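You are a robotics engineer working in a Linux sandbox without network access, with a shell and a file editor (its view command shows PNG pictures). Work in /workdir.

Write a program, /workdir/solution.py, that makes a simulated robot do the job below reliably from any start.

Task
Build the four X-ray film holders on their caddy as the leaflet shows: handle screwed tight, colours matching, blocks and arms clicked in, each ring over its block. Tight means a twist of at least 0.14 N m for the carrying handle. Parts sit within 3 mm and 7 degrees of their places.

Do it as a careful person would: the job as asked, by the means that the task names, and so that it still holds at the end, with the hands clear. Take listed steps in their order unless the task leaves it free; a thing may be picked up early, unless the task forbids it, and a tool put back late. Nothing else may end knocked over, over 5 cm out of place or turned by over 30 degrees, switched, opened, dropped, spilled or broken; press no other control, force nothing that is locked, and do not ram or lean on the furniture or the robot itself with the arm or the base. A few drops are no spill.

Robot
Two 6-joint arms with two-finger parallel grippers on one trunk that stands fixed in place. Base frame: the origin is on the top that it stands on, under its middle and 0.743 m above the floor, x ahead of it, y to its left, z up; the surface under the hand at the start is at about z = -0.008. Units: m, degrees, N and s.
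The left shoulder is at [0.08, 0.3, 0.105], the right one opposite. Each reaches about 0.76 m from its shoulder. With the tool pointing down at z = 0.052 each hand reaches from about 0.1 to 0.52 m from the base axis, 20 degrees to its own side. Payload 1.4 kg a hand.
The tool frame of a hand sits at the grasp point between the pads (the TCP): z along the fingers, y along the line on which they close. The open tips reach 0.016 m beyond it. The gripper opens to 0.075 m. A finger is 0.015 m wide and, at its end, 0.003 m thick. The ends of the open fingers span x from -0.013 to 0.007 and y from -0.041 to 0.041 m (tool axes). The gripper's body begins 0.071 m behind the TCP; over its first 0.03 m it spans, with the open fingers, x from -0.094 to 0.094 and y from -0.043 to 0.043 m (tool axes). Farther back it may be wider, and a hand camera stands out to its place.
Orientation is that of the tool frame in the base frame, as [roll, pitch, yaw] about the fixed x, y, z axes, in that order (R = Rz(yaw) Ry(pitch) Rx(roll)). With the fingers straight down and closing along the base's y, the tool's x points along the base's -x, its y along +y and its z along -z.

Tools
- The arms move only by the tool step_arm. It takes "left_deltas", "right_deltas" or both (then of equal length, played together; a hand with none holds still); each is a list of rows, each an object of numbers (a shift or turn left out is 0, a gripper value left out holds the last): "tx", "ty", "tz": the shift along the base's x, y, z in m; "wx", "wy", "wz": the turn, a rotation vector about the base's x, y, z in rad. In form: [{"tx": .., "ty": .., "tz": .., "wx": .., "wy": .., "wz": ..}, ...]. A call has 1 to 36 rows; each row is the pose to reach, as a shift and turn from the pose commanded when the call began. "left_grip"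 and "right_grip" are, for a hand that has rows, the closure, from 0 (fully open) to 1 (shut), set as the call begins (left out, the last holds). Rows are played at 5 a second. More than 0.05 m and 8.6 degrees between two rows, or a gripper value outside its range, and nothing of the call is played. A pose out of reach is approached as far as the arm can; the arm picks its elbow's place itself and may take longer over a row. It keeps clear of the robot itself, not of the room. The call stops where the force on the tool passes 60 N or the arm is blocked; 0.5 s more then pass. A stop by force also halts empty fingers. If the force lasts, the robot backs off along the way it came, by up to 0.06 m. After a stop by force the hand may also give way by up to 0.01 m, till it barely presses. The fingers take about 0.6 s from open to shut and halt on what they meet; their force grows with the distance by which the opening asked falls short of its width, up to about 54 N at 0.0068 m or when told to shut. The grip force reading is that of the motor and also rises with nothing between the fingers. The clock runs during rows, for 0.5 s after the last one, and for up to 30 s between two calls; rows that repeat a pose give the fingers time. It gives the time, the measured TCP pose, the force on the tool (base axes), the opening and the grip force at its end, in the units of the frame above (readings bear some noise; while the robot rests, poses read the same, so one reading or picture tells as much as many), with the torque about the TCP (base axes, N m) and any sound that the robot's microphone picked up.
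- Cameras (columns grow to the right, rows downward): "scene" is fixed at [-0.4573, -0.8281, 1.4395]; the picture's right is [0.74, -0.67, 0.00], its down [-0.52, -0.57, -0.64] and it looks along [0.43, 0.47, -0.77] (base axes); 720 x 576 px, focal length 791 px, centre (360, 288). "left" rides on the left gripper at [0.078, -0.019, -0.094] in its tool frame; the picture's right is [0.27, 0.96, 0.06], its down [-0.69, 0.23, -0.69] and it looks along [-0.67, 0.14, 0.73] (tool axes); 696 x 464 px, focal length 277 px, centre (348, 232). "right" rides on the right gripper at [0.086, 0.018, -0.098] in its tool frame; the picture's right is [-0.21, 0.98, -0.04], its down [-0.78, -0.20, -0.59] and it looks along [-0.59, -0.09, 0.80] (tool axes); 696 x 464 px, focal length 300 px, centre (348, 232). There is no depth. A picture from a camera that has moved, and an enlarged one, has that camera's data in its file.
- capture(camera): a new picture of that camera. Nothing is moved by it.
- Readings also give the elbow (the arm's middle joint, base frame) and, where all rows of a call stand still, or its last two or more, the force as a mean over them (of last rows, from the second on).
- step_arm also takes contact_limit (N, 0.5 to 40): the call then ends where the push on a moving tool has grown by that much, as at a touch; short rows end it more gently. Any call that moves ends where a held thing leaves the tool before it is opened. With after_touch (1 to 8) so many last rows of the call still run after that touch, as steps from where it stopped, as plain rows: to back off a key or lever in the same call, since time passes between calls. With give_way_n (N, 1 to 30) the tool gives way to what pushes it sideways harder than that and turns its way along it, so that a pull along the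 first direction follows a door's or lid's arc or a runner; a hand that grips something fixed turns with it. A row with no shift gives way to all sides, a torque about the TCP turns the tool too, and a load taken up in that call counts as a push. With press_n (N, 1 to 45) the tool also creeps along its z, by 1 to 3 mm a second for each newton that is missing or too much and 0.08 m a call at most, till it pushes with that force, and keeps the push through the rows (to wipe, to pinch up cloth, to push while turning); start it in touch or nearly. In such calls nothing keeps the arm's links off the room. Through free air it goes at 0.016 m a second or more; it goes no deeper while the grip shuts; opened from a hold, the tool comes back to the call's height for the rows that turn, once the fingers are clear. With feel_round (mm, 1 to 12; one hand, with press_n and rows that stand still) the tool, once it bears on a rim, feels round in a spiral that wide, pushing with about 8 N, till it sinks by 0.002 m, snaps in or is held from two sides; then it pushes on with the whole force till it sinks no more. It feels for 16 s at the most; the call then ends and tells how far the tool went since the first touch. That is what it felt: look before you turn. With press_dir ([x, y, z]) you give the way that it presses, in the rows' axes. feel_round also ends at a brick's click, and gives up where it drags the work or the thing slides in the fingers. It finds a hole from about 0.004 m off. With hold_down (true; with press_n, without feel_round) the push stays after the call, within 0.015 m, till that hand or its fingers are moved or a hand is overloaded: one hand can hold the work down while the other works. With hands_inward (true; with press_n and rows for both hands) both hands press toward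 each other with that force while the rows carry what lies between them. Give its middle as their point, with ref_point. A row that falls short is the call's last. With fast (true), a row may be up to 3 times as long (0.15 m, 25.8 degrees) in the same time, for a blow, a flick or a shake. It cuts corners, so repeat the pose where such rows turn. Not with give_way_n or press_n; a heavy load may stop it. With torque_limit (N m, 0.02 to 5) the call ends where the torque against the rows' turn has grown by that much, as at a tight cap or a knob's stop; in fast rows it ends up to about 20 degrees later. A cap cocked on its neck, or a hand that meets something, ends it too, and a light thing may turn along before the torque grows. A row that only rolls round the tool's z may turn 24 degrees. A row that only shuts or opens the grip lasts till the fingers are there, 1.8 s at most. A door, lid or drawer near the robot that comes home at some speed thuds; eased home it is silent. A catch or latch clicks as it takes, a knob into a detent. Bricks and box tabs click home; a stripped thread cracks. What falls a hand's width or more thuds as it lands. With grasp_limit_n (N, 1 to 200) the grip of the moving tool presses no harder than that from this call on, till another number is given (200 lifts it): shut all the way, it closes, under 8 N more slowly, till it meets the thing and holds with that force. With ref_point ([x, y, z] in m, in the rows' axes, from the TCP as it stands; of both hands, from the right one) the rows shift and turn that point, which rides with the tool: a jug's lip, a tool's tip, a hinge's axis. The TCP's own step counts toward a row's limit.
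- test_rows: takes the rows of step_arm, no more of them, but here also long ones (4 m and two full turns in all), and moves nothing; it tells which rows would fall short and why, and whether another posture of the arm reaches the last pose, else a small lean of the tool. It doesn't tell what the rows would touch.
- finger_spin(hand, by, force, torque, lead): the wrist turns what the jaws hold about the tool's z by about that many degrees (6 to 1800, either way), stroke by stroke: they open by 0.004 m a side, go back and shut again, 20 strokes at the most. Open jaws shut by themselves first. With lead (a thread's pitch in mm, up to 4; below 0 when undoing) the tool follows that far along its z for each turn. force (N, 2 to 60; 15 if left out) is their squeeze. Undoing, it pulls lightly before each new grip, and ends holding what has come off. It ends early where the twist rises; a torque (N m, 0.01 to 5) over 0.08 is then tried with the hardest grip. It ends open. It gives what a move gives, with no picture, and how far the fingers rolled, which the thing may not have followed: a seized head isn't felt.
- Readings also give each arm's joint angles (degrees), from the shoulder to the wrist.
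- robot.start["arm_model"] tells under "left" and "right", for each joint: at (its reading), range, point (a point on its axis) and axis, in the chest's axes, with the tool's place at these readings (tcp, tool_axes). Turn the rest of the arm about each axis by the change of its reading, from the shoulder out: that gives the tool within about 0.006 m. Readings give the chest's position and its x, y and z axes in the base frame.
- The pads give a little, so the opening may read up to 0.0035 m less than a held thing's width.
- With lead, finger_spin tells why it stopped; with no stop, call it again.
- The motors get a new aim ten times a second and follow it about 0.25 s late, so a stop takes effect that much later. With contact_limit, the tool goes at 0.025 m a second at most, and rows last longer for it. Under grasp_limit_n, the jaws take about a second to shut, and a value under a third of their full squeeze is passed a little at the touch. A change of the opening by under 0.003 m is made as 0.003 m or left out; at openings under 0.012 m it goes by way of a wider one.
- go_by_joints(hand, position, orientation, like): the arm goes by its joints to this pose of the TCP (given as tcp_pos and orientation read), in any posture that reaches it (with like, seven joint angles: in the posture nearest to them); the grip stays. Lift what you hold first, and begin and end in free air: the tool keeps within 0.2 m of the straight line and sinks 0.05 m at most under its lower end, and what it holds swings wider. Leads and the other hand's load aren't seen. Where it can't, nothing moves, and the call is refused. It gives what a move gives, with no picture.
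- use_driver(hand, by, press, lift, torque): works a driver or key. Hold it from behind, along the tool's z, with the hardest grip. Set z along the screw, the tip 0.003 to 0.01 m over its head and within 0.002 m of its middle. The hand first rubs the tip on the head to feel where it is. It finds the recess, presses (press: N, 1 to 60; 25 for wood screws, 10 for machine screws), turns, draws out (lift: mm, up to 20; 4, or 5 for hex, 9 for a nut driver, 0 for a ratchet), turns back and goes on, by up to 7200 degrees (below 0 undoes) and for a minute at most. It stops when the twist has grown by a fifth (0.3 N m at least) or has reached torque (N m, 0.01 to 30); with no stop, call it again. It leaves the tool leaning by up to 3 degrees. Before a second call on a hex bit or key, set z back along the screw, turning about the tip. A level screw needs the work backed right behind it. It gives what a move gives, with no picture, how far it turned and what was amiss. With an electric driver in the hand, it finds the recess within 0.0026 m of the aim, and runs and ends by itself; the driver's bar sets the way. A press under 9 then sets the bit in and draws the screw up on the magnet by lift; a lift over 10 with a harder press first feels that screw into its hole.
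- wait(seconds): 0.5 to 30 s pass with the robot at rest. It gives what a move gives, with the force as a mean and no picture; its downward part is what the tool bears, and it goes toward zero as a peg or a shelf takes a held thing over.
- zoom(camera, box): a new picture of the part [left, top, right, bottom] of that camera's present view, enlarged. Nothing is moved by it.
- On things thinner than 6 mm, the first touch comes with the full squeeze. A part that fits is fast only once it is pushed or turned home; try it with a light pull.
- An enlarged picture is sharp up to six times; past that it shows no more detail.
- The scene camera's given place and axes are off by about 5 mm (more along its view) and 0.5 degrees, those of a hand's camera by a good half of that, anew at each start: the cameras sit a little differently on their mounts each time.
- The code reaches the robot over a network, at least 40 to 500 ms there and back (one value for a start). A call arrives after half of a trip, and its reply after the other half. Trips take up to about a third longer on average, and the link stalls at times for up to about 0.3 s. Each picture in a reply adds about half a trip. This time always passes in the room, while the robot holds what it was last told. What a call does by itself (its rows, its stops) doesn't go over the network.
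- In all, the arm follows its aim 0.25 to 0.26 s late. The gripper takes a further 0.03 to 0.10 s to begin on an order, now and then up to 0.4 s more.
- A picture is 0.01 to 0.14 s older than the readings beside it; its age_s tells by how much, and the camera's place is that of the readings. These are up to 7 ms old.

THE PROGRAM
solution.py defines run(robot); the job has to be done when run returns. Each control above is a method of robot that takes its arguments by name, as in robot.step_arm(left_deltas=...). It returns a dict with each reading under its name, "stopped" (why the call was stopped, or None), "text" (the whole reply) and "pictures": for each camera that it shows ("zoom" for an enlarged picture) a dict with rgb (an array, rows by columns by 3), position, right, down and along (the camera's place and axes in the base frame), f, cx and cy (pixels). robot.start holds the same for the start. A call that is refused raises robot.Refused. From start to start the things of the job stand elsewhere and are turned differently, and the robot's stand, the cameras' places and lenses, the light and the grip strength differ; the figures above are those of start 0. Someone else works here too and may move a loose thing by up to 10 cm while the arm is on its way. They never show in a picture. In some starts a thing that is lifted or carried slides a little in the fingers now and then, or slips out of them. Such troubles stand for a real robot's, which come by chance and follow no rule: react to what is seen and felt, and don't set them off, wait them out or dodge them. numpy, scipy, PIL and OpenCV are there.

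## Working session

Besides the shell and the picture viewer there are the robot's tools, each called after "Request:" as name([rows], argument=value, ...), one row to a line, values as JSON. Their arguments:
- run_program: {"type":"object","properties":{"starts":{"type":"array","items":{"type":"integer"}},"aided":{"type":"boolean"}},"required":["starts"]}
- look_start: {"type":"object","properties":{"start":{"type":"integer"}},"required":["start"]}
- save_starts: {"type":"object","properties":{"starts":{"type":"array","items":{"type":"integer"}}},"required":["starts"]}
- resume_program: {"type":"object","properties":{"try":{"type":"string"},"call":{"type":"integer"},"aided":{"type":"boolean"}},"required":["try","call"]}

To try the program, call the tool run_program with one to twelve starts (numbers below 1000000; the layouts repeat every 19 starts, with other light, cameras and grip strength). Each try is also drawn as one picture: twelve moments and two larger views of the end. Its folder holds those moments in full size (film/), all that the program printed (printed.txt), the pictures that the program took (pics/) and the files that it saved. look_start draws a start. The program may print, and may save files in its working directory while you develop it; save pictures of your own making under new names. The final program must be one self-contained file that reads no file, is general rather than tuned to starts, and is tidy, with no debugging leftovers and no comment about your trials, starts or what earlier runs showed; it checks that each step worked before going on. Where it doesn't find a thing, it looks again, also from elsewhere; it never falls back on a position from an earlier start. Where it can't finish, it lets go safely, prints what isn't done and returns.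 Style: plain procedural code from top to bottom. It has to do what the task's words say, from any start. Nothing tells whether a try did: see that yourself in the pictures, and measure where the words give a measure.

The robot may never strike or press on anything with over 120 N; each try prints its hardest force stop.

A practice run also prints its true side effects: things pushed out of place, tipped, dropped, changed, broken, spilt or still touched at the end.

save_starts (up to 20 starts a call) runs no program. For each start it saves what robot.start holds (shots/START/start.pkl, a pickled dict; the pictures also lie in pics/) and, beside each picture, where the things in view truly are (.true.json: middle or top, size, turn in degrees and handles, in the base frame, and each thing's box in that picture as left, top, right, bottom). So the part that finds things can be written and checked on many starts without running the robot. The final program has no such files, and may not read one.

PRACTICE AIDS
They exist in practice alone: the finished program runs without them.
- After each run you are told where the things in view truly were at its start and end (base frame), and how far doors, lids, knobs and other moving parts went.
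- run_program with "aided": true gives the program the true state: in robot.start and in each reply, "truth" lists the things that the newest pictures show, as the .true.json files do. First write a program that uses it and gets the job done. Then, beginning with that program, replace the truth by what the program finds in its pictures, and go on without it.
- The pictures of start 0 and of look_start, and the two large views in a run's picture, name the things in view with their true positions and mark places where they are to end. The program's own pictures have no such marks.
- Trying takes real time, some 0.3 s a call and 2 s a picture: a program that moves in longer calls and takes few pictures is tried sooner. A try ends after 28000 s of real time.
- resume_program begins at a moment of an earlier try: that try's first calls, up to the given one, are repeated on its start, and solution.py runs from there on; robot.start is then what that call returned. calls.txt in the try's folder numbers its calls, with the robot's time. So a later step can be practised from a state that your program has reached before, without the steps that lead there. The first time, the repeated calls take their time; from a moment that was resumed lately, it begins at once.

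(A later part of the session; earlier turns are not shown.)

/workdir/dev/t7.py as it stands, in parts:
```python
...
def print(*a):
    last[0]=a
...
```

Request:
run_program(starts=[90,91,92,94,95,96,97,98,99,101,102,103], aided=false)

```text
start 90: the program ran to its end; ended at 1194 s after 631 calls; force stops 0; side effects: none; picture: runs/050_start90/film.png
truly, at the start (base frame, m): blue aiming ring middle [0.425, 0.431, 0.006], turned 158.0 degrees; yellow aiming ring middle [0.443, -0.314, 0.007], turned -93.0 degrees; red aiming ring middle [0.242, 0.356, 0.009], turned 179.0 degrees; green aiming ring middle [0.192, -0.341, 0.009], turned 179.0 degrees; carrying handle middle [0.354, 0.217, 0.066], turned 68.0 degrees; blue bite block middle [0.179, 0.192, 0.014], turned 33.0 degrees; blue aiming arm middle [0.4, 0.277, 0.056], turned -2.0 degrees; yellow bite block middle [0.371, -0.282, 0.018], turned 89.0 degrees; yellow aiming arm middle [0.314, -0.291, 0.01], turned 171.0 degrees; red bite block middle [0.163, 0.253, 0.018], turned 90.0 degrees; red aiming arm middle [0.302, 0.275, 0.01], turned 31.0 degrees; green aiming arm middle [0.287, -0.212, 0.01], turned -27.0 degrees; holder caddy middle [0.298, 0.06, 0.015], turned -92.0 degrees; film holder work board middle [0.297, 0.033, 0.006], turned -92.0 degrees; leaflet middle [0.557, 0.016, 0.128], turned -92.0 degrees
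truly, at the end (base frame, m): blue aiming ring middle [0.345, 0.12, 0.1], turned 88.0 degrees; yellow aiming ring middle [0.342, -0.004, 0.1], turned -92.0 degrees; red aiming ring middle [0.255, 0.123, 0.1], turned 88.0 degrees; green aiming ring middle [0.252, -0.001, 0.1], turned -91.0 degrees; carrying handle middle [0.298, 0.059, 0.079], turned -125.0 degrees; blue bite block middle [0.345, 0.111, 0.032], turned -91.0 degrees; blue aiming arm middle [0.346, 0.137, 0.086], turned -92.0 degrees; yellow bite block middle [0.342, 0.006, 0.032], turned -92.0 degrees; yellow aiming arm middle [0.341, -0.02, 0.086], turned -92.0 degrees; red bite block middle [0.255, 0.113, 0.032], turned -92.0 degrees; red aiming arm middle [0.256, 0.139, 0.086], turned -92.0 degrees; green bite block middle [0.252, 0.008, 0.032], turned -92.0 degrees; green aiming arm middle [0.251, -0.018, 0.086], turned -91.0 degrees; holder caddy middle [0.298, 0.059, 0.015], turned -92.0 degrees
The handle is screwed tight.
The green block has clicked in.
The red block has clicked in.
The yellow block has clicked in.
Trying again because the blue block lies otherwise than it did
The blue block has clicked in.
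The yellow arm has clicked in.
The blue arm has clicked in.
Trying again because there is no room for the hand at the green arm
The green arm has clicked in.
The red arm has clicked in.
The yellow ring rests on its collar.
The blue ring rests on its collar.
The green ring rests on its collar.
The red ring rests on its collar.

start 91: the program ran to its end; ended at 1292 s after 653 calls; force stops 0; side effects: none; picture: runs/050_start91/film.png
truly, at the start (base frame, m): blue aiming ring middle [0.326, -0.207, 0.011], turned 37.0 degrees; yellow aiming ring middle [0.438, 0.5, 0.011], turned -43.0 degrees; red aiming ring middle [0.236, 0.459, 0.011], turned 87.0 degrees; green aiming ring middle [0.218, -0.292, 0.008], turned 44.0 degrees; carrying handle middle [0.393, 0.291, 0.068], turned 86.0 degrees; blue bite block middle [0.265, 0.38, 0.015], turned 45.0 degrees; blue aiming arm middle [0.394, 0.325, 0.014], turned 115.0 degrees; yellow bite block middle [0.476, -0.295, 0.016], turned -22.0 degrees; yellow aiming arm middle [0.4, -0.145, 0.021], turned -95.0 degrees; red bite block middle [0.147, 0.193, 0.012], turned -120.0 degrees; red aiming arm middle [0.33, 0.33, 0.011], turned 18.0 degrees; green bite block middle [0.133, -0.082, 0.012], turned -5.0 degrees; green aiming arm middle [0.508, -0.146, 0.008], turned -180.0 degrees; holder caddy middle [0.357, 0.139, 0.016], turned -90.0 degrees; film holder work board middle [0.357, 0.112, 0.007], turned -90.0 degrees; leaflet middle [0.626, 0.126, 0.129], turned -90.0 degrees
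truly, at the end (base frame, m): blue aiming ring middle [0.402, 0.203, 0.103], turned 90.0 degrees; yellow aiming ring middle [0.403, 0.076, 0.103], turned -90.0 degrees; red aiming ring middle [0.31, 0.202, 0.103], turned 88.0 degrees; green aiming ring middle [0.311, 0.075, 0.103], turned -90.0 degrees; carrying handle middle [0.356, 0.139, 0.082], turned -141.0 degrees; blue bite block middle [0.402, 0.193, 0.033], turned -90.0 degrees; blue aiming arm middle [0.402, 0.219, 0.089], turned -90.0 degrees; yellow bite block middle [0.403, 0.086, 0.033], turned -90.0 degrees; yellow aiming arm middle [0.403, 0.059, 0.089], turned -90.0 degrees; red bite block middle [0.31, 0.192, 0.033], turned -90.0 degrees; red aiming arm middle [0.311, 0.219, 0.089], turned -92.0 degrees; green bite block middle [0.311, 0.085, 0.033], turned -90.0 degrees; green aiming arm middle [0.311, 0.058, 0.089], turned -90.0 degrees; holder caddy middle [0.356, 0.139, 0.016], turned -90.0 degrees; film holder work board middle [0.357, 0.112, 0.007], turned -90.0 degrees; leaflet middle [0.626, 0.126, 0.129], turned -90.0 degrees
The handle is screwed tight.
The green block has clicked in.
The red block has clicked in.
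The yellow block has clicked in.
The blue block has clicked in.
The yellow arm has clicked in.
Trying again because there is no room for the hand at the blue arm
The blue arm has clicked in.
The green arm has clicked in.
The red arm has clicked in.
The yellow ring rests on its collar.
The blue ring rests on its collar.
The green ring rests on its collar.
The red ring rests on its collar.

start 92: the program ran to its end; ended at 1268 s after 683 calls; force stops 0; side effects: none; picture: runs/050_start92/film.png
truly, at the start (base frame, m): blue aiming ring middle [0.495, 0.268, 0.005], turned 135.0 degrees; yellow aiming ring middle [0.386, -0.473, 0.003], turned -174.0 degrees; red aiming ring middle [0.234, 0.313, 0.006], turned -47.0 degrees; green aiming ring middle [0.132, -0.464, -0.002], turned 13.0 degrees; carrying handle middle [0.396, 0.086, 0.062], turned 59.0 degrees; blue bite block middle [0.083, 0.069, 0.002], turned 164.0 degrees; blue aiming arm middle [0.333, 0.271, 0.006], turned -5.0 degrees; yellow bite block middle [0.291, -0.38, 0.014], turned -109.0 degrees; yellow aiming arm middle [0.408, -0.393, 0.003], turned -72.0 degrees; red bite block middle [0.2, 0.222, 0.014], turned -124.0 degrees; red aiming arm middle [0.405, 0.306, 0.003], turned 55.0 degrees; green aiming arm middle [0.235, -0.416, 0.006], turned 62.0 degrees; film holder work board middle [0.303, -0.065, 0.002], turned -97.0 degrees; leaflet middle [0.572, -0.082, 0.124], turned -97.0 degrees; holder caddy middle [0.307, -0.039, 0.011], turned -97.0 degrees; goods tray middle [0.261, -0.406, -0.12], turned -101.0 degrees
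truly, at the end (base frame, m): blue aiming ring middle [0.36, 0.016, 0.096], turned 82.0 degrees; yellow aiming ring middle [0.344, -0.107, 0.096], turned -98.0 degrees; red aiming ring middle [0.272, 0.028, 0.096], turned 82.0 degrees; carrying handle middle [0.308, -0.04, 0.075], turned 41.0 degrees; blue bite block middle [0.359, 0.006, 0.028], turned -97.0 degrees; blue aiming arm middle [0.363, 0.032, 0.082], turned -98.0 degrees; yellow bite block middle [0.345, -0.098, 0.028], turned -98.0 degrees; yellow aiming arm middle [0.342, -0.124, 0.082], turned -98.0 degrees; red bite block middle [0.27, 0.018, 0.028], turned -98.0 degrees; red aiming arm middle [0.274, 0.044, 0.082], turned -98.0 degrees; leaflet middle [0.572, -0.082, 0.124], turned -97.0 degrees; goods tray middle [0.261, -0.406, -0.12], turned -101.0 degrees; film holder work board middle [0.303, -0.066, 0.002], turned -97.0 degrees
The handle is screwed tight.
The green block has clicked in.
The red block has clicked in.
The yellow block has clicked in.
Trying again because there is no room for the hand at the blue block
Trying again because the blue block lies otherwise than it did
The blue block has clicked in.
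The yellow arm has clicked in.
Trying again because the blue arm lies otherwise than it did
Trying again because the blue arm lies otherwise than it did
The blue arm has clicked in.
The green arm has clicked in.
The red arm has clicked in.
The yellow ring rests on its collar.
The blue ring rests on its collar.
The green ring rests on its collar.
The red ring rests on its collar.

start 94: the program ran to its end; ended at 1425 s after 730 calls; force stops 0; side effects: none; picture: runs/050_start94/film.png
truly, at the start (base frame, m): blue aiming ring middle [0.507, 0.315, 0.006], turned -92.0 degrees; yellow aiming ring middle [0.284, -0.301, 0.006], turned -103.0 degrees; red aiming ring middle [0.281, 0.366, 0.003], turned 114.0 degrees; green aiming ring middle [0.377, -0.383, 0.006], turned 159.0 degrees; carrying handle middle [0.444, 0.129, 0.061], turned -50.0 degrees; blue bite block middle [0.216, 0.242, 0.006], turned 113.0 degrees; blue aiming arm middle [0.534, 0.214, 0.002], turned 67.0 degrees; yellow bite block middle [0.327, -0.193, 0.014], turned 143.0 degrees; yellow aiming arm middle [0.516, -0.351, -0.002], turned 130.0 degrees; red bite block middle [0.207, 0.095, 0.007], turned 167.0 degrees; red aiming arm middle [0.363, 0.172, 0.006], turned -2.0 degrees; green bite block middle [0.148, -0.227, 0.007], turned -84.0 degrees; green aiming arm middle [0.41, -0.254, 0.006], turned -27.0 degrees; film holder work board middle [0.363, -0.037, 0.002], turned -93.0 degrees; holder caddy middle [0.364, -0.01, 0.011], turned -93.0 degrees; leaflet middle [0.63, -0.059, 0.124], turned -94.0 degrees
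truly, at the end (base frame, m): blue aiming ring middle [0.411, 0.049, 0.095], turned 88.0 degrees; yellow aiming ring middle [0.405, -0.074, 0.095], turned -93.0 degrees; red aiming ring middle [0.323, 0.053, 0.095], turned 87.0 degrees; green aiming ring middle [0.317, -0.069, 0.095], turned -93.0 degrees; carrying handle middle [0.364, -0.01, 0.074], turned 152.0 degrees; blue bite block middle [0.411, 0.039, 0.027], turned -93.0 degrees; blue aiming arm middle [0.412, 0.065, 0.081], turned -92.0 degrees; yellow bite block middle [0.406, -0.064, 0.027], turned -94.0 degrees; yellow aiming arm middle [0.404, -0.09, 0.081], turned -93.0 degrees; red bite block middle [0.323, 0.044, 0.027], turned -93.0 degrees; red aiming arm middle [0.324, 0.069, 0.081], turned -93.0 degrees; green bite block middle [0.317, -0.06, 0.027], turned -93.0 degrees; green aiming arm middle [0.316, -0.085, 0.081], turned -93.0 degrees
The handle is screwed tight.
The green block has clicked in.
The red block has clicked in.
The yellow block has clicked in.
The blue block has clicked in.
The yellow arm has clicked in.
The blue arm has clicked in.
Trying again because there is no room for the hand at the green arm
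The green arm has clicked in.
The red arm has clicked in.
The yellow ring rests on its collar.
The blue ring rests on its collar.
The green ring rests on its collar.
The red ring rests on its collar.

start 95: the program ran to its end; ended at 1543 s after 744 calls; force stops 0; side effects: none; picture: runs/050_start95/film.png
truly, at the start (base frame, m): blue aiming ring middle [0.439, 0.355, 0.007], turned -138.0 degrees; yellow aiming ring middle [0.406, -0.342, 0.007], turned 7.0 degrees; red aiming ring middle [0.178, 0.389, 0.004], turned 93.0 degrees; green aiming ring middle [0.274, -0.374, 0.006], turned -88.0 degrees; carrying handle middle [0.375, 0.196, 0.064], turned 35.0 degrees; blue bite block middle [0.172, 0.294, 0.007], turned 155.0 degrees; blue aiming arm middle [0.472, 0.26, 0.004], turned 176.0 degrees; yellow bite block middle [0.319, -0.224, 0.015], turned -146.0 degrees; yellow aiming arm middle [0.491, -0.374, 0.001], turned 80.0 degrees; red bite block middle [0.27, 0.284, 0.015], turned 26.0 degrees; red aiming arm middle [0.331, 0.423, 0.003], turned -142.0 degrees; green bite block middle [0.075, -0.144, 0.008], turned 168.0 degrees; green aiming arm middle [0.497, -0.241, 0.004], turned -177.0 degrees; holder caddy middle [0.341, 0.046, 0.013], turned -89.0 degrees; film holder work board middle [0.341, 0.019, 0.003], turned -89.0 degrees; leaflet middle [0.605, 0.036, 0.125], turned -88.0 degrees
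truly, at the end (base frame, m): blue aiming ring middle [0.385, 0.11, 0.098], turned 91.0 degrees; yellow aiming ring middle [0.387, -0.016, 0.098], turned -90.0 degrees; red aiming ring middle [0.294, 0.109, 0.098], turned 91.0 degrees; green aiming ring middle [0.296, -0.017, 0.098], turned -90.0 degrees; carrying handle middle [0.34, 0.047, 0.078], turned -90.0 degrees; blue bite block middle [0.385, 0.101, 0.029], turned -89.0 degrees; blue aiming arm middle [0.384, 0.127, 0.084], turned -89.0 degrees; yellow bite block middle [0.387, -0.006, 0.029], turned -89.0 degrees; yellow aiming arm middle [0.387, -0.032, 0.084], turned -90.0 degrees; red bite block middle [0.294, 0.099, 0.029], turned -89.0 degrees; red aiming arm middle [0.293, 0.125, 0.084], turned -89.0 degrees; green bite block middle [0.296, -0.008, 0.029], turned -89.0 degrees; green aiming arm middle [0.296, -0.034, 0.084], turned -90.0 degrees; holder caddy middle [0.34, 0.047, 0.013], turned -89.0 degrees
The handle is screwed tight.
The green block has clicked in.
The red block has clicked in.
The yellow block has clicked in.
The blue block has clicked in.
The yellow arm has clicked in.
The blue arm has clicked in.
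The green arm has clicked in.
The red arm has clicked in.
The yellow ring rests on its collar.
The blue ring rests on its collar.
The green ring rests on its collar.
The red ring rests on its collar.

start 96: the program ran to its end; ended at 1376 s after 714 calls; force stops 0; side effects: none; picture: runs/050_start96/film.png
truly, at the start (base frame, m): blue aiming ring middle [0.518, 0.293, 0.005], turned 174.0 degrees; yellow aiming ring middle [0.371, -0.449, 0.001], turned -174.0 degrees; red aiming ring middle [0.151, -0.4, 0.002], turned -175.0 degrees; green aiming ring middle [0.281, 0.299, 0.005], turned 164.0 degrees; carrying handle middle [0.402, 0.107, 0.06], turned -148.0 degrees; blue bite block middle [0.163, 0.096, 0.002], turned 49.0 degrees; blue aiming arm middle [0.351, 0.205, 0.005], turned -1.0 degrees; yellow bite block middle [0.468, -0.38, 0.006], turned 81.0 degrees; yellow aiming arm middle [0.379, -0.368, 0.005], turned 32.0 degrees; red bite block middle [0.161, 0.182, 0.006], turned 176.0 degrees; red aiming arm middle [0.455, 0.218, 0.005], turned -11.0 degrees; green bite block middle [0.215, -0.211, 0.013], turned -102.0 degrees; green aiming arm middle [0.308, -0.185, 0.005], turned -126.0 degrees; leaflet middle [0.603, -0.112, 0.124], turned -99.0 degrees; film holder work board middle [0.348, -0.042, 0.002], turned -97.0 degrees; holder caddy middle [0.351, -0.016, 0.011], turned -97.0 degrees
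truly, at the end (base frame, m): blue aiming ring middle [0.402, 0.038, 0.093], turned 83.0 degrees; yellow aiming ring middle [0.39, -0.083, 0.093], turned -96.0 degrees; red aiming ring middle [0.316, 0.048, 0.093], turned 84.0 degrees; green aiming ring middle [0.302, -0.073, 0.093], turned -97.0 degrees; carrying handle middle [0.353, -0.017, 0.073], turned 93.0 degrees; blue bite block middle [0.402, 0.029, 0.026], turned -96.0 degrees; blue aiming arm middle [0.405, 0.054, 0.08], turned -97.0 degrees; yellow bite block middle [0.39, -0.073, 0.026], turned -97.0 degrees; yellow aiming arm middle [0.388, -0.098, 0.08], turned -96.0 degrees; red bite block middle [0.315, 0.038, 0.026], turned -96.0 degrees; red aiming arm middle [0.317, 0.064, 0.08], turned -96.0 degrees; green bite block middle [0.303, -0.064, 0.026], turned -97.0 degrees; green aiming arm middle [0.3, -0.089, 0.08], turned -97.0 degrees; leaflet middle [0.603, -0.112, 0.124], turned -99.0 degrees
Trying again because the handle lies otherwise than it did
The handle is screwed tight.
The green block has clicked in.
The red block has clicked in.
The yellow block has clicked in.
Trying again because the blue block lies otherwise than it did
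The blue block has clicked in.
The yellow arm has clicked in.
The blue arm has clicked in.
The green arm has clicked in.
The red arm has clicked in.
The yellow ring rests on its collar.
The blue ring rests on its collar.
The green ring rests on its collar.
The red ring rests on its collar.

start 97: the program ran to its end; ended at 1411 s after 688 calls; force stops 0; side effects: none; picture: runs/050_start97/film.png
truly, at the start (base frame, m): blue aiming ring middle [0.237, -0.21, 0.012], turned -98.0 degrees; yellow aiming ring middle [0.432, -0.303, 0.011], turned 109.0 degrees; red aiming ring middle [0.163, 0.38, 0.004], turned 6.0 degrees; green aiming ring middle [0.337, 0.458, 0.012], turned -91.0 degrees; carrying handle middle [0.4, 0.267, 0.071], turned -7.0 degrees; blue bite block middle [0.29, 0.404, 0.017], turned -40.0 degrees; blue aiming arm middle [0.346, -0.234, 0.013], turned -134.0 degrees; yellow bite block middle [0.425, -0.226, 0.021], turned -116.0 degrees; yellow aiming arm middle [0.323, 0.328, 0.013], turned -164.0 degrees; red bite block middle [0.18, 0.17, 0.017], turned -34.0 degrees; red aiming arm middle [0.513, 0.399, 0.01], turned -16.0 degrees; green bite block middle [0.161, -0.034, 0.013], turned 25.0 degrees; green aiming arm middle [0.517, -0.17, 0.008], turned 147.0 degrees; holder caddy middle [0.356, 0.134, 0.018], turned -91.0 degrees; film holder work board middle [0.356, 0.106, 0.009], turned -91.0 degrees; leaflet middle [0.611, 0.101, 0.13], turned -91.0 degrees
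truly, at the end (base frame, m): blue aiming ring middle [0.404, 0.197, 0.106], turned 89.0 degrees; yellow aiming ring middle [0.401, 0.068, 0.106], turned -92.0 degrees; red aiming ring middle [0.31, 0.199, 0.106], turned 89.0 degrees; green aiming ring middle [0.308, 0.07, 0.106], turned -92.0 degrees; carrying handle middle [0.356, 0.134, 0.085], turned -74.0 degrees; blue bite block middle [0.404, 0.187, 0.035], turned -91.0 degrees; blue aiming arm middle [0.404, 0.214, 0.092], turned -91.0 degrees; yellow bite block middle [0.401, 0.078, 0.035], turned -92.0 degrees; yellow aiming arm middle [0.4, 0.051, 0.092], turned -92.0 degrees; red bite block middle [0.31, 0.189, 0.035], turned -91.0 degrees; red aiming arm middle [0.311, 0.217, 0.092], turned -91.0 degrees; green bite block middle [0.308, 0.08, 0.035], turned -92.0 degrees; green aiming arm middle [0.307, 0.053, 0.092], turned -92.0 degrees; holder caddy middle [0.356, 0.134, 0.018], turned -91.0 degrees; film holder work board middle [0.356, 0.106, 0.009], turned -91.0 degrees; leaflet middle [0.611, 0.101, 0.13], turned -91.0 degrees
The handle is screwed tight.
The green block has clicked in.
The red block has clicked in.
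The yellow block has clicked in.
The blue block has clicked in.
Trying again because there is no room for the hand at the yellow arm
The yellow arm has clicked in.
The blue arm has clicked in.
The green arm has clicked in.
The red arm has clicked in.
The yellow ring rests on its collar.
The blue ring rests on its collar.
Trying again because there is no room for the hand at the green ring
The green ring rests on its collar.
The red ring rests on its collar.

start 98: the program ran to its end; ended at 1394 s after 736 calls; force stops 0; side effects: none; picture: runs/050_start98/film.png
truly, at the start (base frame, m): blue aiming ring middle [0.351, 0.321, 0.007], turned -96.0 degrees; yellow aiming ring middle [0.399, -0.394, 0.007], turned 78.0 degrees; red aiming ring middle [0.132, 0.17, -0.001], turned 21.0 degrees; green aiming ring middle [0.251, -0.444, 0.004], turned -169.0 degrees; carrying handle middle [0.448, 0.112, 0.064], turned -46.0 degrees; blue bite block middle [0.175, 0.261, 0.004], turned -118.0 degrees; blue aiming arm middle [0.537, 0.318, 0.004], turned 69.0 degrees; yellow bite block middle [0.323, -0.29, 0.016], turned 144.0 degrees; yellow aiming arm middle [0.485, -0.338, 0.005], turned -27.0 degrees; red bite block middle [0.243, -0.275, 0.016], turned 90.0 degrees; red aiming arm middle [0.417, 0.239, 0.007], turned -106.0 degrees; green bite block middle [0.24, 0.07, 0.016], turned -166.0 degrees; green aiming arm middle [0.368, -0.295, 0.006], turned 116.0 degrees; goods tray middle [0.332, -0.394, -0.119], turned -95.0 degrees; film holder work board middle [0.36, -0.045, 0.004], turned -95.0 degrees; holder caddy middle [0.362, -0.018, 0.013], turned -95.0 degrees
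truly, at the end (base frame, m): blue aiming ring middle [0.413, 0.04, 0.098], turned 85.0 degrees; yellow aiming ring middle [0.402, -0.085, 0.098], turned -97.0 degrees; red aiming ring middle [0.323, 0.049, 0.098], turned 85.0 degrees; carrying handle middle [0.362, -0.018, 0.078], turned -156.0 degrees; blue bite block middle [0.413, 0.031, 0.029], turned -95.0 degrees; blue aiming arm middle [0.415, 0.057, 0.084], turned -95.0 degrees; yellow bite block middle [0.402, -0.075, 0.029], turned -96.0 degrees; yellow aiming arm middle [0.399, -0.101, 0.084], turned -97.0 degrees; red bite block middle [0.322, 0.039, 0.029], turned -95.0 degrees; red aiming arm middle [0.325, 0.066, 0.084], turned -95.0 degrees; goods tray middle [0.332, -0.394, -0.119], turned -95.0 degrees
The handle is screwed tight.
The green block has clicked in.
The red block has clicked in.
The yellow block has clicked in.
The blue block has clicked in.
The yellow arm has clicked in.
The blue arm has clicked in.
The green arm has clicked in.
The red arm has clicked in.
The yellow ring rests on its collar.
The blue ring rests on its collar.
The green ring rests on its collar.
The red ring rests on its collar.

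start 99: the program ran to its end; ended at 1461 s after 650 calls; force stops 0; side effects: none; picture: runs/050_start99/film.png
truly, at the start (base frame, m): blue aiming ring middle [0.36, 0.414, 0.008], turned 128.0 degrees; yellow aiming ring middle [0.382, -0.32, 0.008], turned -168.0 degrees; red aiming ring middle [0.159, 0.411, 0.006], turned -95.0 degrees; green aiming ring middle [0.263, -0.248, 0.008], turned -37.0 degrees; carrying handle middle [0.379, 0.218, 0.065], turned -30.0 degrees; blue bite block middle [0.186, 0.332, 0.013], turned 55.0 degrees; blue aiming arm middle [0.445, 0.28, 0.008], turned -172.0 degrees; yellow bite block middle [0.494, -0.227, 0.014], turned 115.0 degrees; yellow aiming arm middle [0.444, -0.163, 0.008], turned -3.0 degrees; red bite block middle [0.249, 0.431, 0.017], turned 147.0 degrees; red aiming arm middle [0.461, 0.367, 0.008], turned 43.0 degrees; green bite block middle [0.165, -0.184, 0.013], turned 126.0 degrees; green aiming arm middle [0.273, -0.138, 0.008], turned -22.0 degrees; holder caddy middle [0.323, 0.084, 0.014], turned -89.0 degrees; film holder work board middle [0.324, 0.058, 0.005], turned -89.0 degrees; leaflet middle [0.593, 0.07, 0.126], turned -90.0 degrees
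truly, at the end (base frame, m): blue aiming ring middle [0.366, 0.148, 0.099], turned 92.0 degrees; yellow aiming ring middle [0.369, 0.023, 0.099], turned -89.0 degrees; red aiming ring middle [0.276, 0.146, 0.099], turned 91.0 degrees; green aiming ring middle [0.279, 0.021, 0.099], turned -88.0 degrees; carrying handle middle [0.323, 0.085, 0.078], turned -146.0 degrees; blue bite block middle [0.367, 0.138, 0.03], turned -88.0 degrees; blue aiming arm middle [0.366, 0.165, 0.085], turned -88.0 degrees; yellow bite block middle [0.369, 0.033, 0.03], turned -89.0 degrees; yellow aiming arm middle [0.37, 0.006, 0.085], turned -89.0 degrees; red bite block middle [0.276, 0.136, 0.03], turned -89.0 degrees; red aiming arm middle [0.276, 0.163, 0.085], turned -89.0 degrees; green bite block middle [0.279, 0.031, 0.03], turned -89.0 degrees; green aiming arm middle [0.279, 0.004, 0.085], turned -88.0 degrees; holder caddy middle [0.323, 0.085, 0.014], turned -89.0 degrees; leaflet middle [0.593, 0.07, 0.126], turned -90.0 degrees; film holder work board middle [0.324, 0.058, 0.005], turned -89.0 degrees
The handle is screwed tight.
The green block has clicked in.
The red block has clicked in.
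The yellow block has clicked in.
Trying again because the blue block lies otherwise than it did
The blue block has clicked in.
The yellow arm has clicked in.
The blue arm has clicked in.
The green arm has clicked in.
The red arm has clicked in.
The yellow ring rests on its collar.
The blue ring rests on its collar.
The green ring rests on its collar.
The red ring rests on its collar.

start 101: the program ran to its end; ended at 1391 s after 626 calls; force stops 0; side effects: none; picture: runs/050_start101/film.png
truly, at the start (base frame, m): blue aiming ring middle [0.364, 0.456, 0.003], turned 76.0 degrees; yellow aiming ring middle [0.376, -0.275, 0.006], turned -50.0 degrees; red aiming ring middle [0.209, 0.442, 0.003], turned -63.0 degrees; green aiming ring middle [0.23, -0.305, 0.006], turned 140.0 degrees; carrying handle middle [0.375, 0.205, 0.062], turned 155.0 degrees; blue bite block middle [0.183, 0.336, 0.01], turned 44.0 degrees; blue aiming arm middle [0.272, 0.419, 0.002], turned -136.0 degrees; yellow bite block middle [0.525, -0.211, 0.011], turned -118.0 degrees; yellow aiming arm middle [0.367, -0.348, -0.002], turned -117.0 degrees; red bite block middle [0.188, 0.15, 0.013], turned -43.0 degrees; red aiming arm middle [0.293, 0.262, 0.006], turned 131.0 degrees; green bite block middle [0.133, -0.133, 0.007], turned 10.0 degrees; green aiming arm middle [0.501, -0.354, -0.002], turned 75.0 degrees; holder caddy middle [0.344, 0.071, 0.011], turned -86.0 degrees; film holder work board middle [0.346, 0.044, 0.002], turned -86.0 degrees; leaflet middle [0.608, 0.048, 0.124], turned -85.0 degrees
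truly, at the end (base frame, m): blue aiming ring middle [0.384, 0.136, 0.096], turned 94.0 degrees; yellow aiming ring middle [0.392, 0.012, 0.096], turned -86.0 degrees; red aiming ring middle [0.294, 0.13, 0.096], turned 94.0 degrees; green aiming ring middle [0.303, 0.006, 0.096], turned -87.0 degrees; carrying handle middle [0.343, 0.071, 0.076], turned 69.0 degrees; blue bite block middle [0.385, 0.126, 0.028], turned -86.0 degrees; blue aiming arm middle [0.383, 0.152, 0.082], turned -86.0 degrees; yellow bite block middle [0.392, 0.021, 0.028], turned -87.0 degrees; yellow aiming arm middle [0.393, -0.005, 0.082], turned -86.0 degrees; red bite block middle [0.295, 0.12, 0.028], turned -86.0 degrees; red aiming arm middle [0.293, 0.146, 0.082], turned -86.0 degrees; green bite block middle [0.302, 0.015, 0.028], turned -86.0 degrees; green aiming arm middle [0.304, -0.011, 0.082], turned -87.0 degrees; holder caddy middle [0.343, 0.071, 0.011], turned -86.0 degrees
The handle is screwed tight.
Trying again because the green block is not where it was
Trying again because the right arm did not get where it was sent
The green block has clicked in.
The red block has clicked in.
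The yellow block has clicked in.
Trying again because the blue block lies otherwise than it did
The blue block has clicked in.
Trying again because there is no room for the hand at the yellow arm
The yellow arm has clicked in.
The blue arm has clicked in.
The green arm has clicked in.
The red arm has clicked in.
The yellow ring rests on its collar.
The blue ring rests on its collar.
The green ring rests on its collar.
The red ring rests on its collar.

start 102: the program ran to its end; ended at 1311 s after 655 calls; force stops 0; side effects: none; picture: runs/050_start102/film.png
truly, at the start (base frame, m): blue aiming ring middle [0.316, 0.385, 0.003], turned 4.0 degrees; yellow aiming ring middle [0.276, 0.271, 0.006], turned -24.0 degrees; red aiming ring middle [0.423, -0.376, 0.006], turned -73.0 degrees; green aiming ring middle [0.228, -0.423, 0.003], turned -38.0 degrees; carrying handle middle [0.387, 0.147, 0.063], turned -118.0 degrees; blue bite block middle [0.196, 0.324, 0.007], turned -34.0 degrees; blue aiming arm middle [0.394, 0.388, 0.002], turned 147.0 degrees; yellow bite block middle [0.304, -0.283, 0.015], turned -9.0 degrees; yellow aiming arm middle [0.344, -0.298, 0.006], turned 176.0 degrees; red bite block middle [0.237, 0.155, 0.015], turned -117.0 degrees; green bite block middle [0.229, -0.198, 0.015], turned -73.0 degrees; green aiming arm middle [0.311, -0.148, 0.006], turned -95.0 degrees; film holder work board middle [0.346, -0.021, 0.002], turned -92.0 degrees; holder caddy middle [0.347, 0.006, 0.012], turned -92.0 degrees; leaflet middle [0.605, -0.044, 0.124], turned -91.0 degrees
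truly, at the end (base frame, m): blue aiming ring middle [0.395, 0.069, 0.098], turned 88.0 degrees; yellow aiming ring middle [0.39, -0.058, 0.098], turned -92.0 degrees; red aiming ring middle [0.304, 0.072, 0.098], turned 88.0 degrees; green aiming ring middle [0.299, -0.055, 0.098], turned -93.0 degrees; carrying handle middle [0.347, 0.007, 0.077], turned -81.0 degrees; blue bite block middle [0.394, 0.059, 0.028], turned -92.0 degrees; blue aiming arm middle [0.395, 0.085, 0.084], turned -92.0 degrees; yellow bite block middle [0.391, -0.048, 0.028], turned -92.0 degrees; yellow aiming arm middle [0.39, -0.074, 0.084], turned -92.0 degrees; red bite block middle [0.303, 0.062, 0.028], turned -93.0 degrees; red aiming arm middle [0.304, 0.088, 0.084], turned -92.0 degrees; green bite block middle [0.299, -0.045, 0.028], turned -92.0 degrees; green aiming arm middle [0.298, -0.071, 0.084], turned -93.0 degrees
The handle is screwed tight.
The green block has clicked in.
The red block has clicked in.
The yellow block has clicked in.
Trying again because the blue block lies otherwise than it did
The blue block has clicked in.
The yellow arm has clicked in.
The blue arm has clicked in.
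The green arm has clicked in.
The red arm has clicked in.
The yellow ring rests on its collar.
The blue ring rests on its collar.
The green ring rests on its collar.
The red ring rests on its collar.

start 103: the program ran to its end; ended at 1496 s after 682 calls; force stops 0; side effects: none; picture: runs/050_start103/film.png
truly, at the start (base frame, m): blue aiming ring middle [0.451, 0.451, 0.011], turned -40.0 degrees; yellow aiming ring middle [0.489, -0.224, 0.011], turned -88.0 degrees; red aiming ring middle [0.232, 0.432, 0.011], turned 25.0 degrees; green aiming ring middle [0.249, -0.258, 0.011], turned -180.0 degrees; carrying handle middle [0.409, 0.285, 0.068], turned -126.0 degrees; blue bite block middle [0.288, 0.334, 0.016], turned 119.0 degrees; blue aiming arm middle [0.337, 0.503, 0.009], turned -102.0 degrees; yellow bite block middle [0.261, -0.113, 0.02], turned -75.0 degrees; yellow aiming arm middle [0.536, -0.133, 0.008], turned 163.0 degrees; red bite block middle [0.147, 0.227, 0.012], turned 58.0 degrees; red aiming arm middle [0.337, 0.362, 0.011], turned 16.0 degrees; green bite block middle [0.367, -0.252, 0.02], turned 79.0 degrees; green aiming arm middle [0.42, -0.149, 0.058], turned -87.0 degrees; holder caddy middle [0.36, 0.135, 0.017], turned -87.0 degrees; film holder work board middle [0.362, 0.108, 0.008], turned -87.0 degrees; leaflet middle [0.616, 0.123, 0.129], turned -87.0 degrees
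truly, at the end (base frame, m): blue aiming ring middle [0.404, 0.2, 0.102], turned 93.0 degrees; yellow aiming ring middle [0.409, 0.075, 0.102], turned -91.0 degrees; red aiming ring middle [0.313, 0.197, 0.102], turned 93.0 degrees; green aiming ring middle [0.319, 0.071, 0.102], turned -89.0 degrees; carrying handle middle [0.361, 0.136, 0.082], turned 107.0 degrees; blue bite block middle [0.404, 0.191, 0.034], turned -87.0 degrees; blue aiming arm middle [0.403, 0.217, 0.089], turned -87.0 degrees; yellow bite block middle [0.408, 0.085, 0.034], turned -88.0 degrees; yellow aiming arm middle [0.408, 0.058, 0.089], turned -91.0 degrees; red bite block middle [0.314, 0.187, 0.034], turned -87.0 degrees; red aiming arm middle [0.312, 0.213, 0.089], turned -87.0 degrees; green bite block middle [0.318, 0.081, 0.034], turned -87.0 degrees; green aiming arm middle [0.319, 0.055, 0.089], turned -89.0 degrees; holder caddy middle [0.361, 0.136, 0.017], turned -88.0 degrees; film holder work board middle [0.362, 0.108, 0.008], turned -87.0 degrees; leaflet middle [0.616, 0.123, 0.129], turned -87.0 degrees
The handle is screwed tight.
The green block has clicked in.
The red block has clicked in.
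Trying again because the yellow block lies otherwise than it did
Trying again because the yellow block lies otherwise than it did
The yellow block has clicked in.
Trying again because the blue block lies otherwise than it did
The blue block has clicked in.
The yellow arm has clicked in.
The blue arm has clicked in.
The green arm has clicked in.
Trying again because the red arm lies otherwise than it did
Trying again because the right arm did not get where it was sent
The red arm has clicked in.
The yellow ring rests on its collar.
The blue ring rests on its collar.
The green ring rests on its collar.
The red ring rests on its collar.
```

```bash
cd /workdir; python3 - <<'EOF'
import glob,numpy as np
from PIL import Image,ImageDraw
rows=[]
for s in (92,98):
    fs=sorted(glob.glob(f'runs/050_start{s}/pics/*.png'),key=lambda f:int(f.split('/')[-1].split('_')[0]))[-22:]
    def green(f):
        a=np.asarray(Image.open(f).convert('RGB')).astype(int)
        return ((a[...,1]>1.3*a[...,0])&(a[...,1]>1.15*a[...,2])).mean()
    g=[f for f in fs if green(f)>0.004]
    big=[f for f in fs if green(f)>0.05][-1]
    print([(f.split('/')[-1],round(green(f),3)) for f in fs[-12:]])
    rows.append([big,g[-1] if g[-1]!=big else g[-2],sorted(glob.glob(f'runs/050_start{s}/film/*.png'))[-1]])
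W,H=640,427
im=Image.new('RGB',(W*3,H*2))
for j,r in enumerate(rows):
    for i,f in enumerate(r):
        p=Image.open(f).convert('RGB').resize((W,H));ImageDraw.Draw(p).text((4,4),f[5:],fill=(255,255,0));im.paste(p,(i*W,j*H))
im.save('/tmp/end_92_98.png')
EOF
cat runs/050_start*/printed.txt | grep Trying | sed -E 's/(green|red|blue|yellow|left|right) //' | sort | uniq -c; grep -c Trying runs/050_start*/printed.txt; md5sum solution.py /tmp/final_050.py runs/050_start90/solution.py
```

```text
[('690_zoom.png', np.float64(0.087)), ('699_zoom.png', np.float64(0.063)), ('700_right.png', np.float64(0.016)), ('703_zoom.png', np.float64(0.072)), ('704_right.png', np.float64(0.017)), ('712_zoom.png', np.float64(0.123)), ('715_zoom.png', np.float64(0.0)), ('724_zoom.png', np.float64(0.0)), ('725_left.png', np.float64(0.002)), ('730_zoom.png', np.float64(0.0)), ('731_left.png', np.float64(0.002)), ('739_zoom.png', np.float64(0.0))]
[('748_zoom.png', np.float64(0.082)), ('760_zoom.png', np.float64(0.057)), ('761_right.png', np.float64(0.019)), ('763_zoom.png', np.float64(0.066)), ('764_right.png', np.float64(0.019)), ('771_zoom.png', np.float64(0.147)), ('774_zoom.png', np.float64(0.0)), ('783_zoom.png', np.float64(0.0)), ('784_left.png', np.float64(0.002)), ('787_zoom.png', np.float64(0.0)), ('788_left.png', np.float64(0.002)), ('795_zoom.png', np.float64(0.0))]
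      2 Trying again because the arm did not get where it was sent
      3 Trying again because the arm lies otherwise than it did
      1 Trying again because the block is not where it was
      9 Trying again because the block lies otherwise than it did
      1 Trying again because the handle lies otherwise than it did
      5 Trying again because there is no room for the hand at the arm
      1 Trying again because there is no room for the hand at the block
      1 Trying again because there is no room for the hand at the ring
runs/050_start101/printed.txt:4
runs/050_start102/printed.txt:1
runs/050_start103/printed.txt:5
runs/050_start90/printed.txt:2
runs/050_start91/printed.txt:1
runs/050_start92/printed.txt:4
runs/050_start94/printed.txt:1
runs/050_start95/printed.txt:0
runs/050_start96/printed.txt:2
runs/050_start97/printed.txt:2
runs/050_start98/printed.txt:0
runs/050_start99/printed.txt:1
9b8da6b9eb64452fea2b9fb7d07ee385  solution.py
9b8da6b9eb64452fea2b9fb7d07ee385  /tmp/final_050.py
9b8da6b9eb64452fea2b9fb7d07ee385  runs/050_start90/solution.py
```

View /tmp/end_92_98.png

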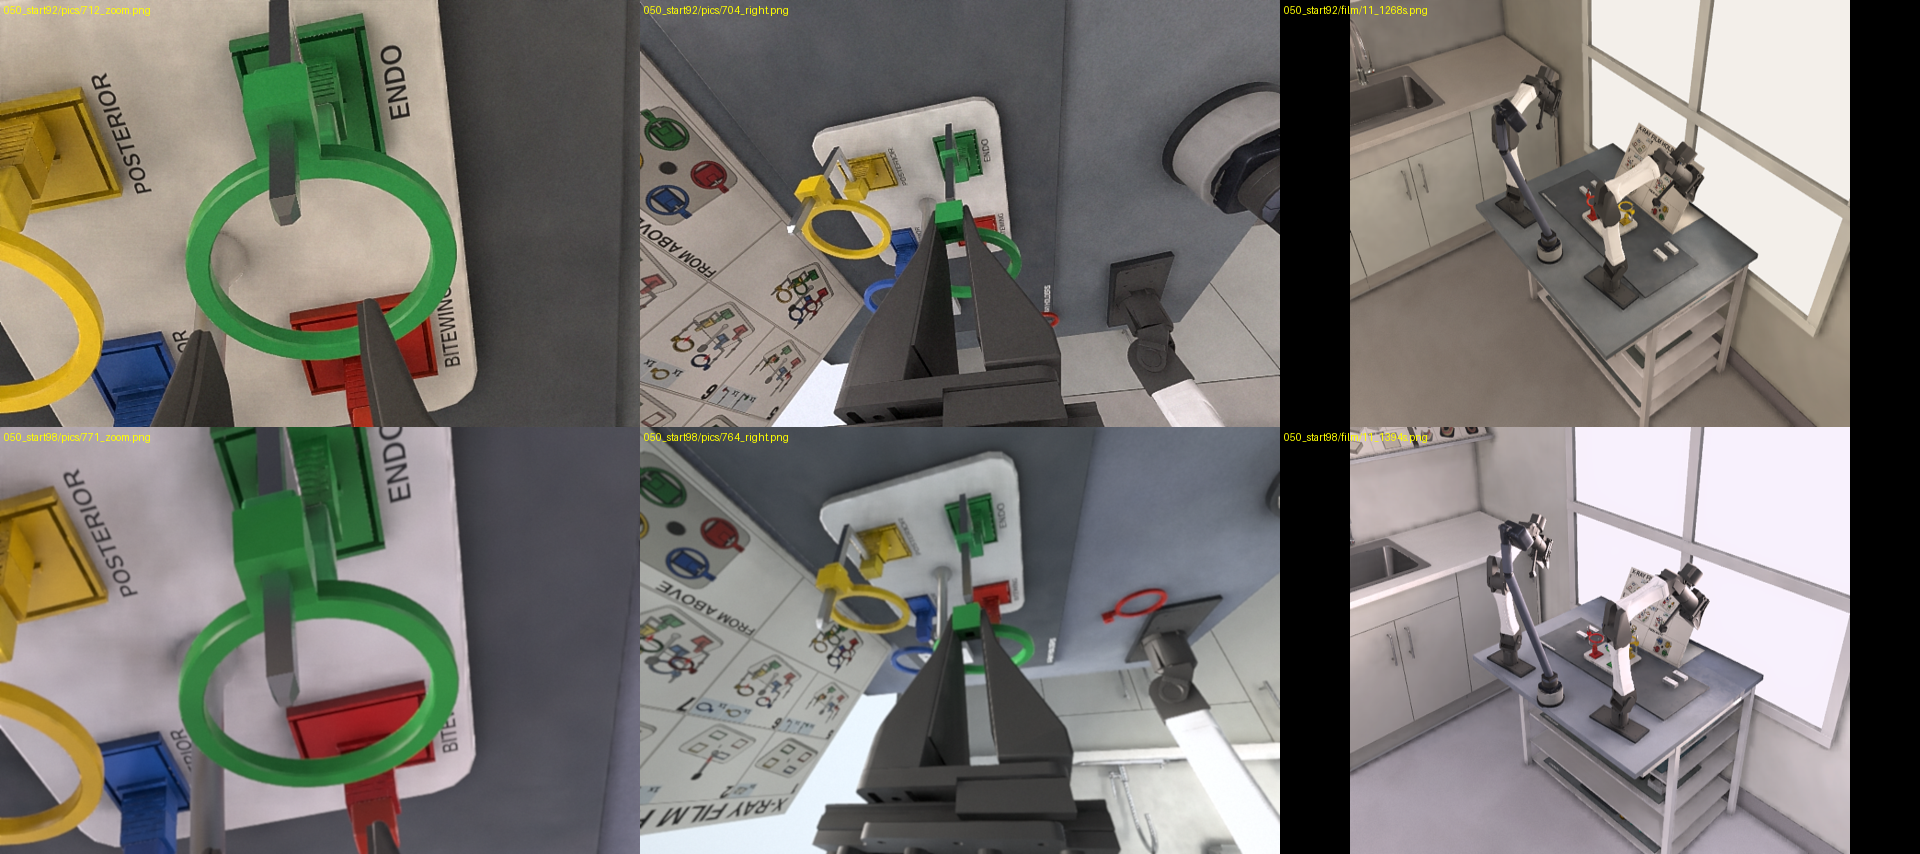

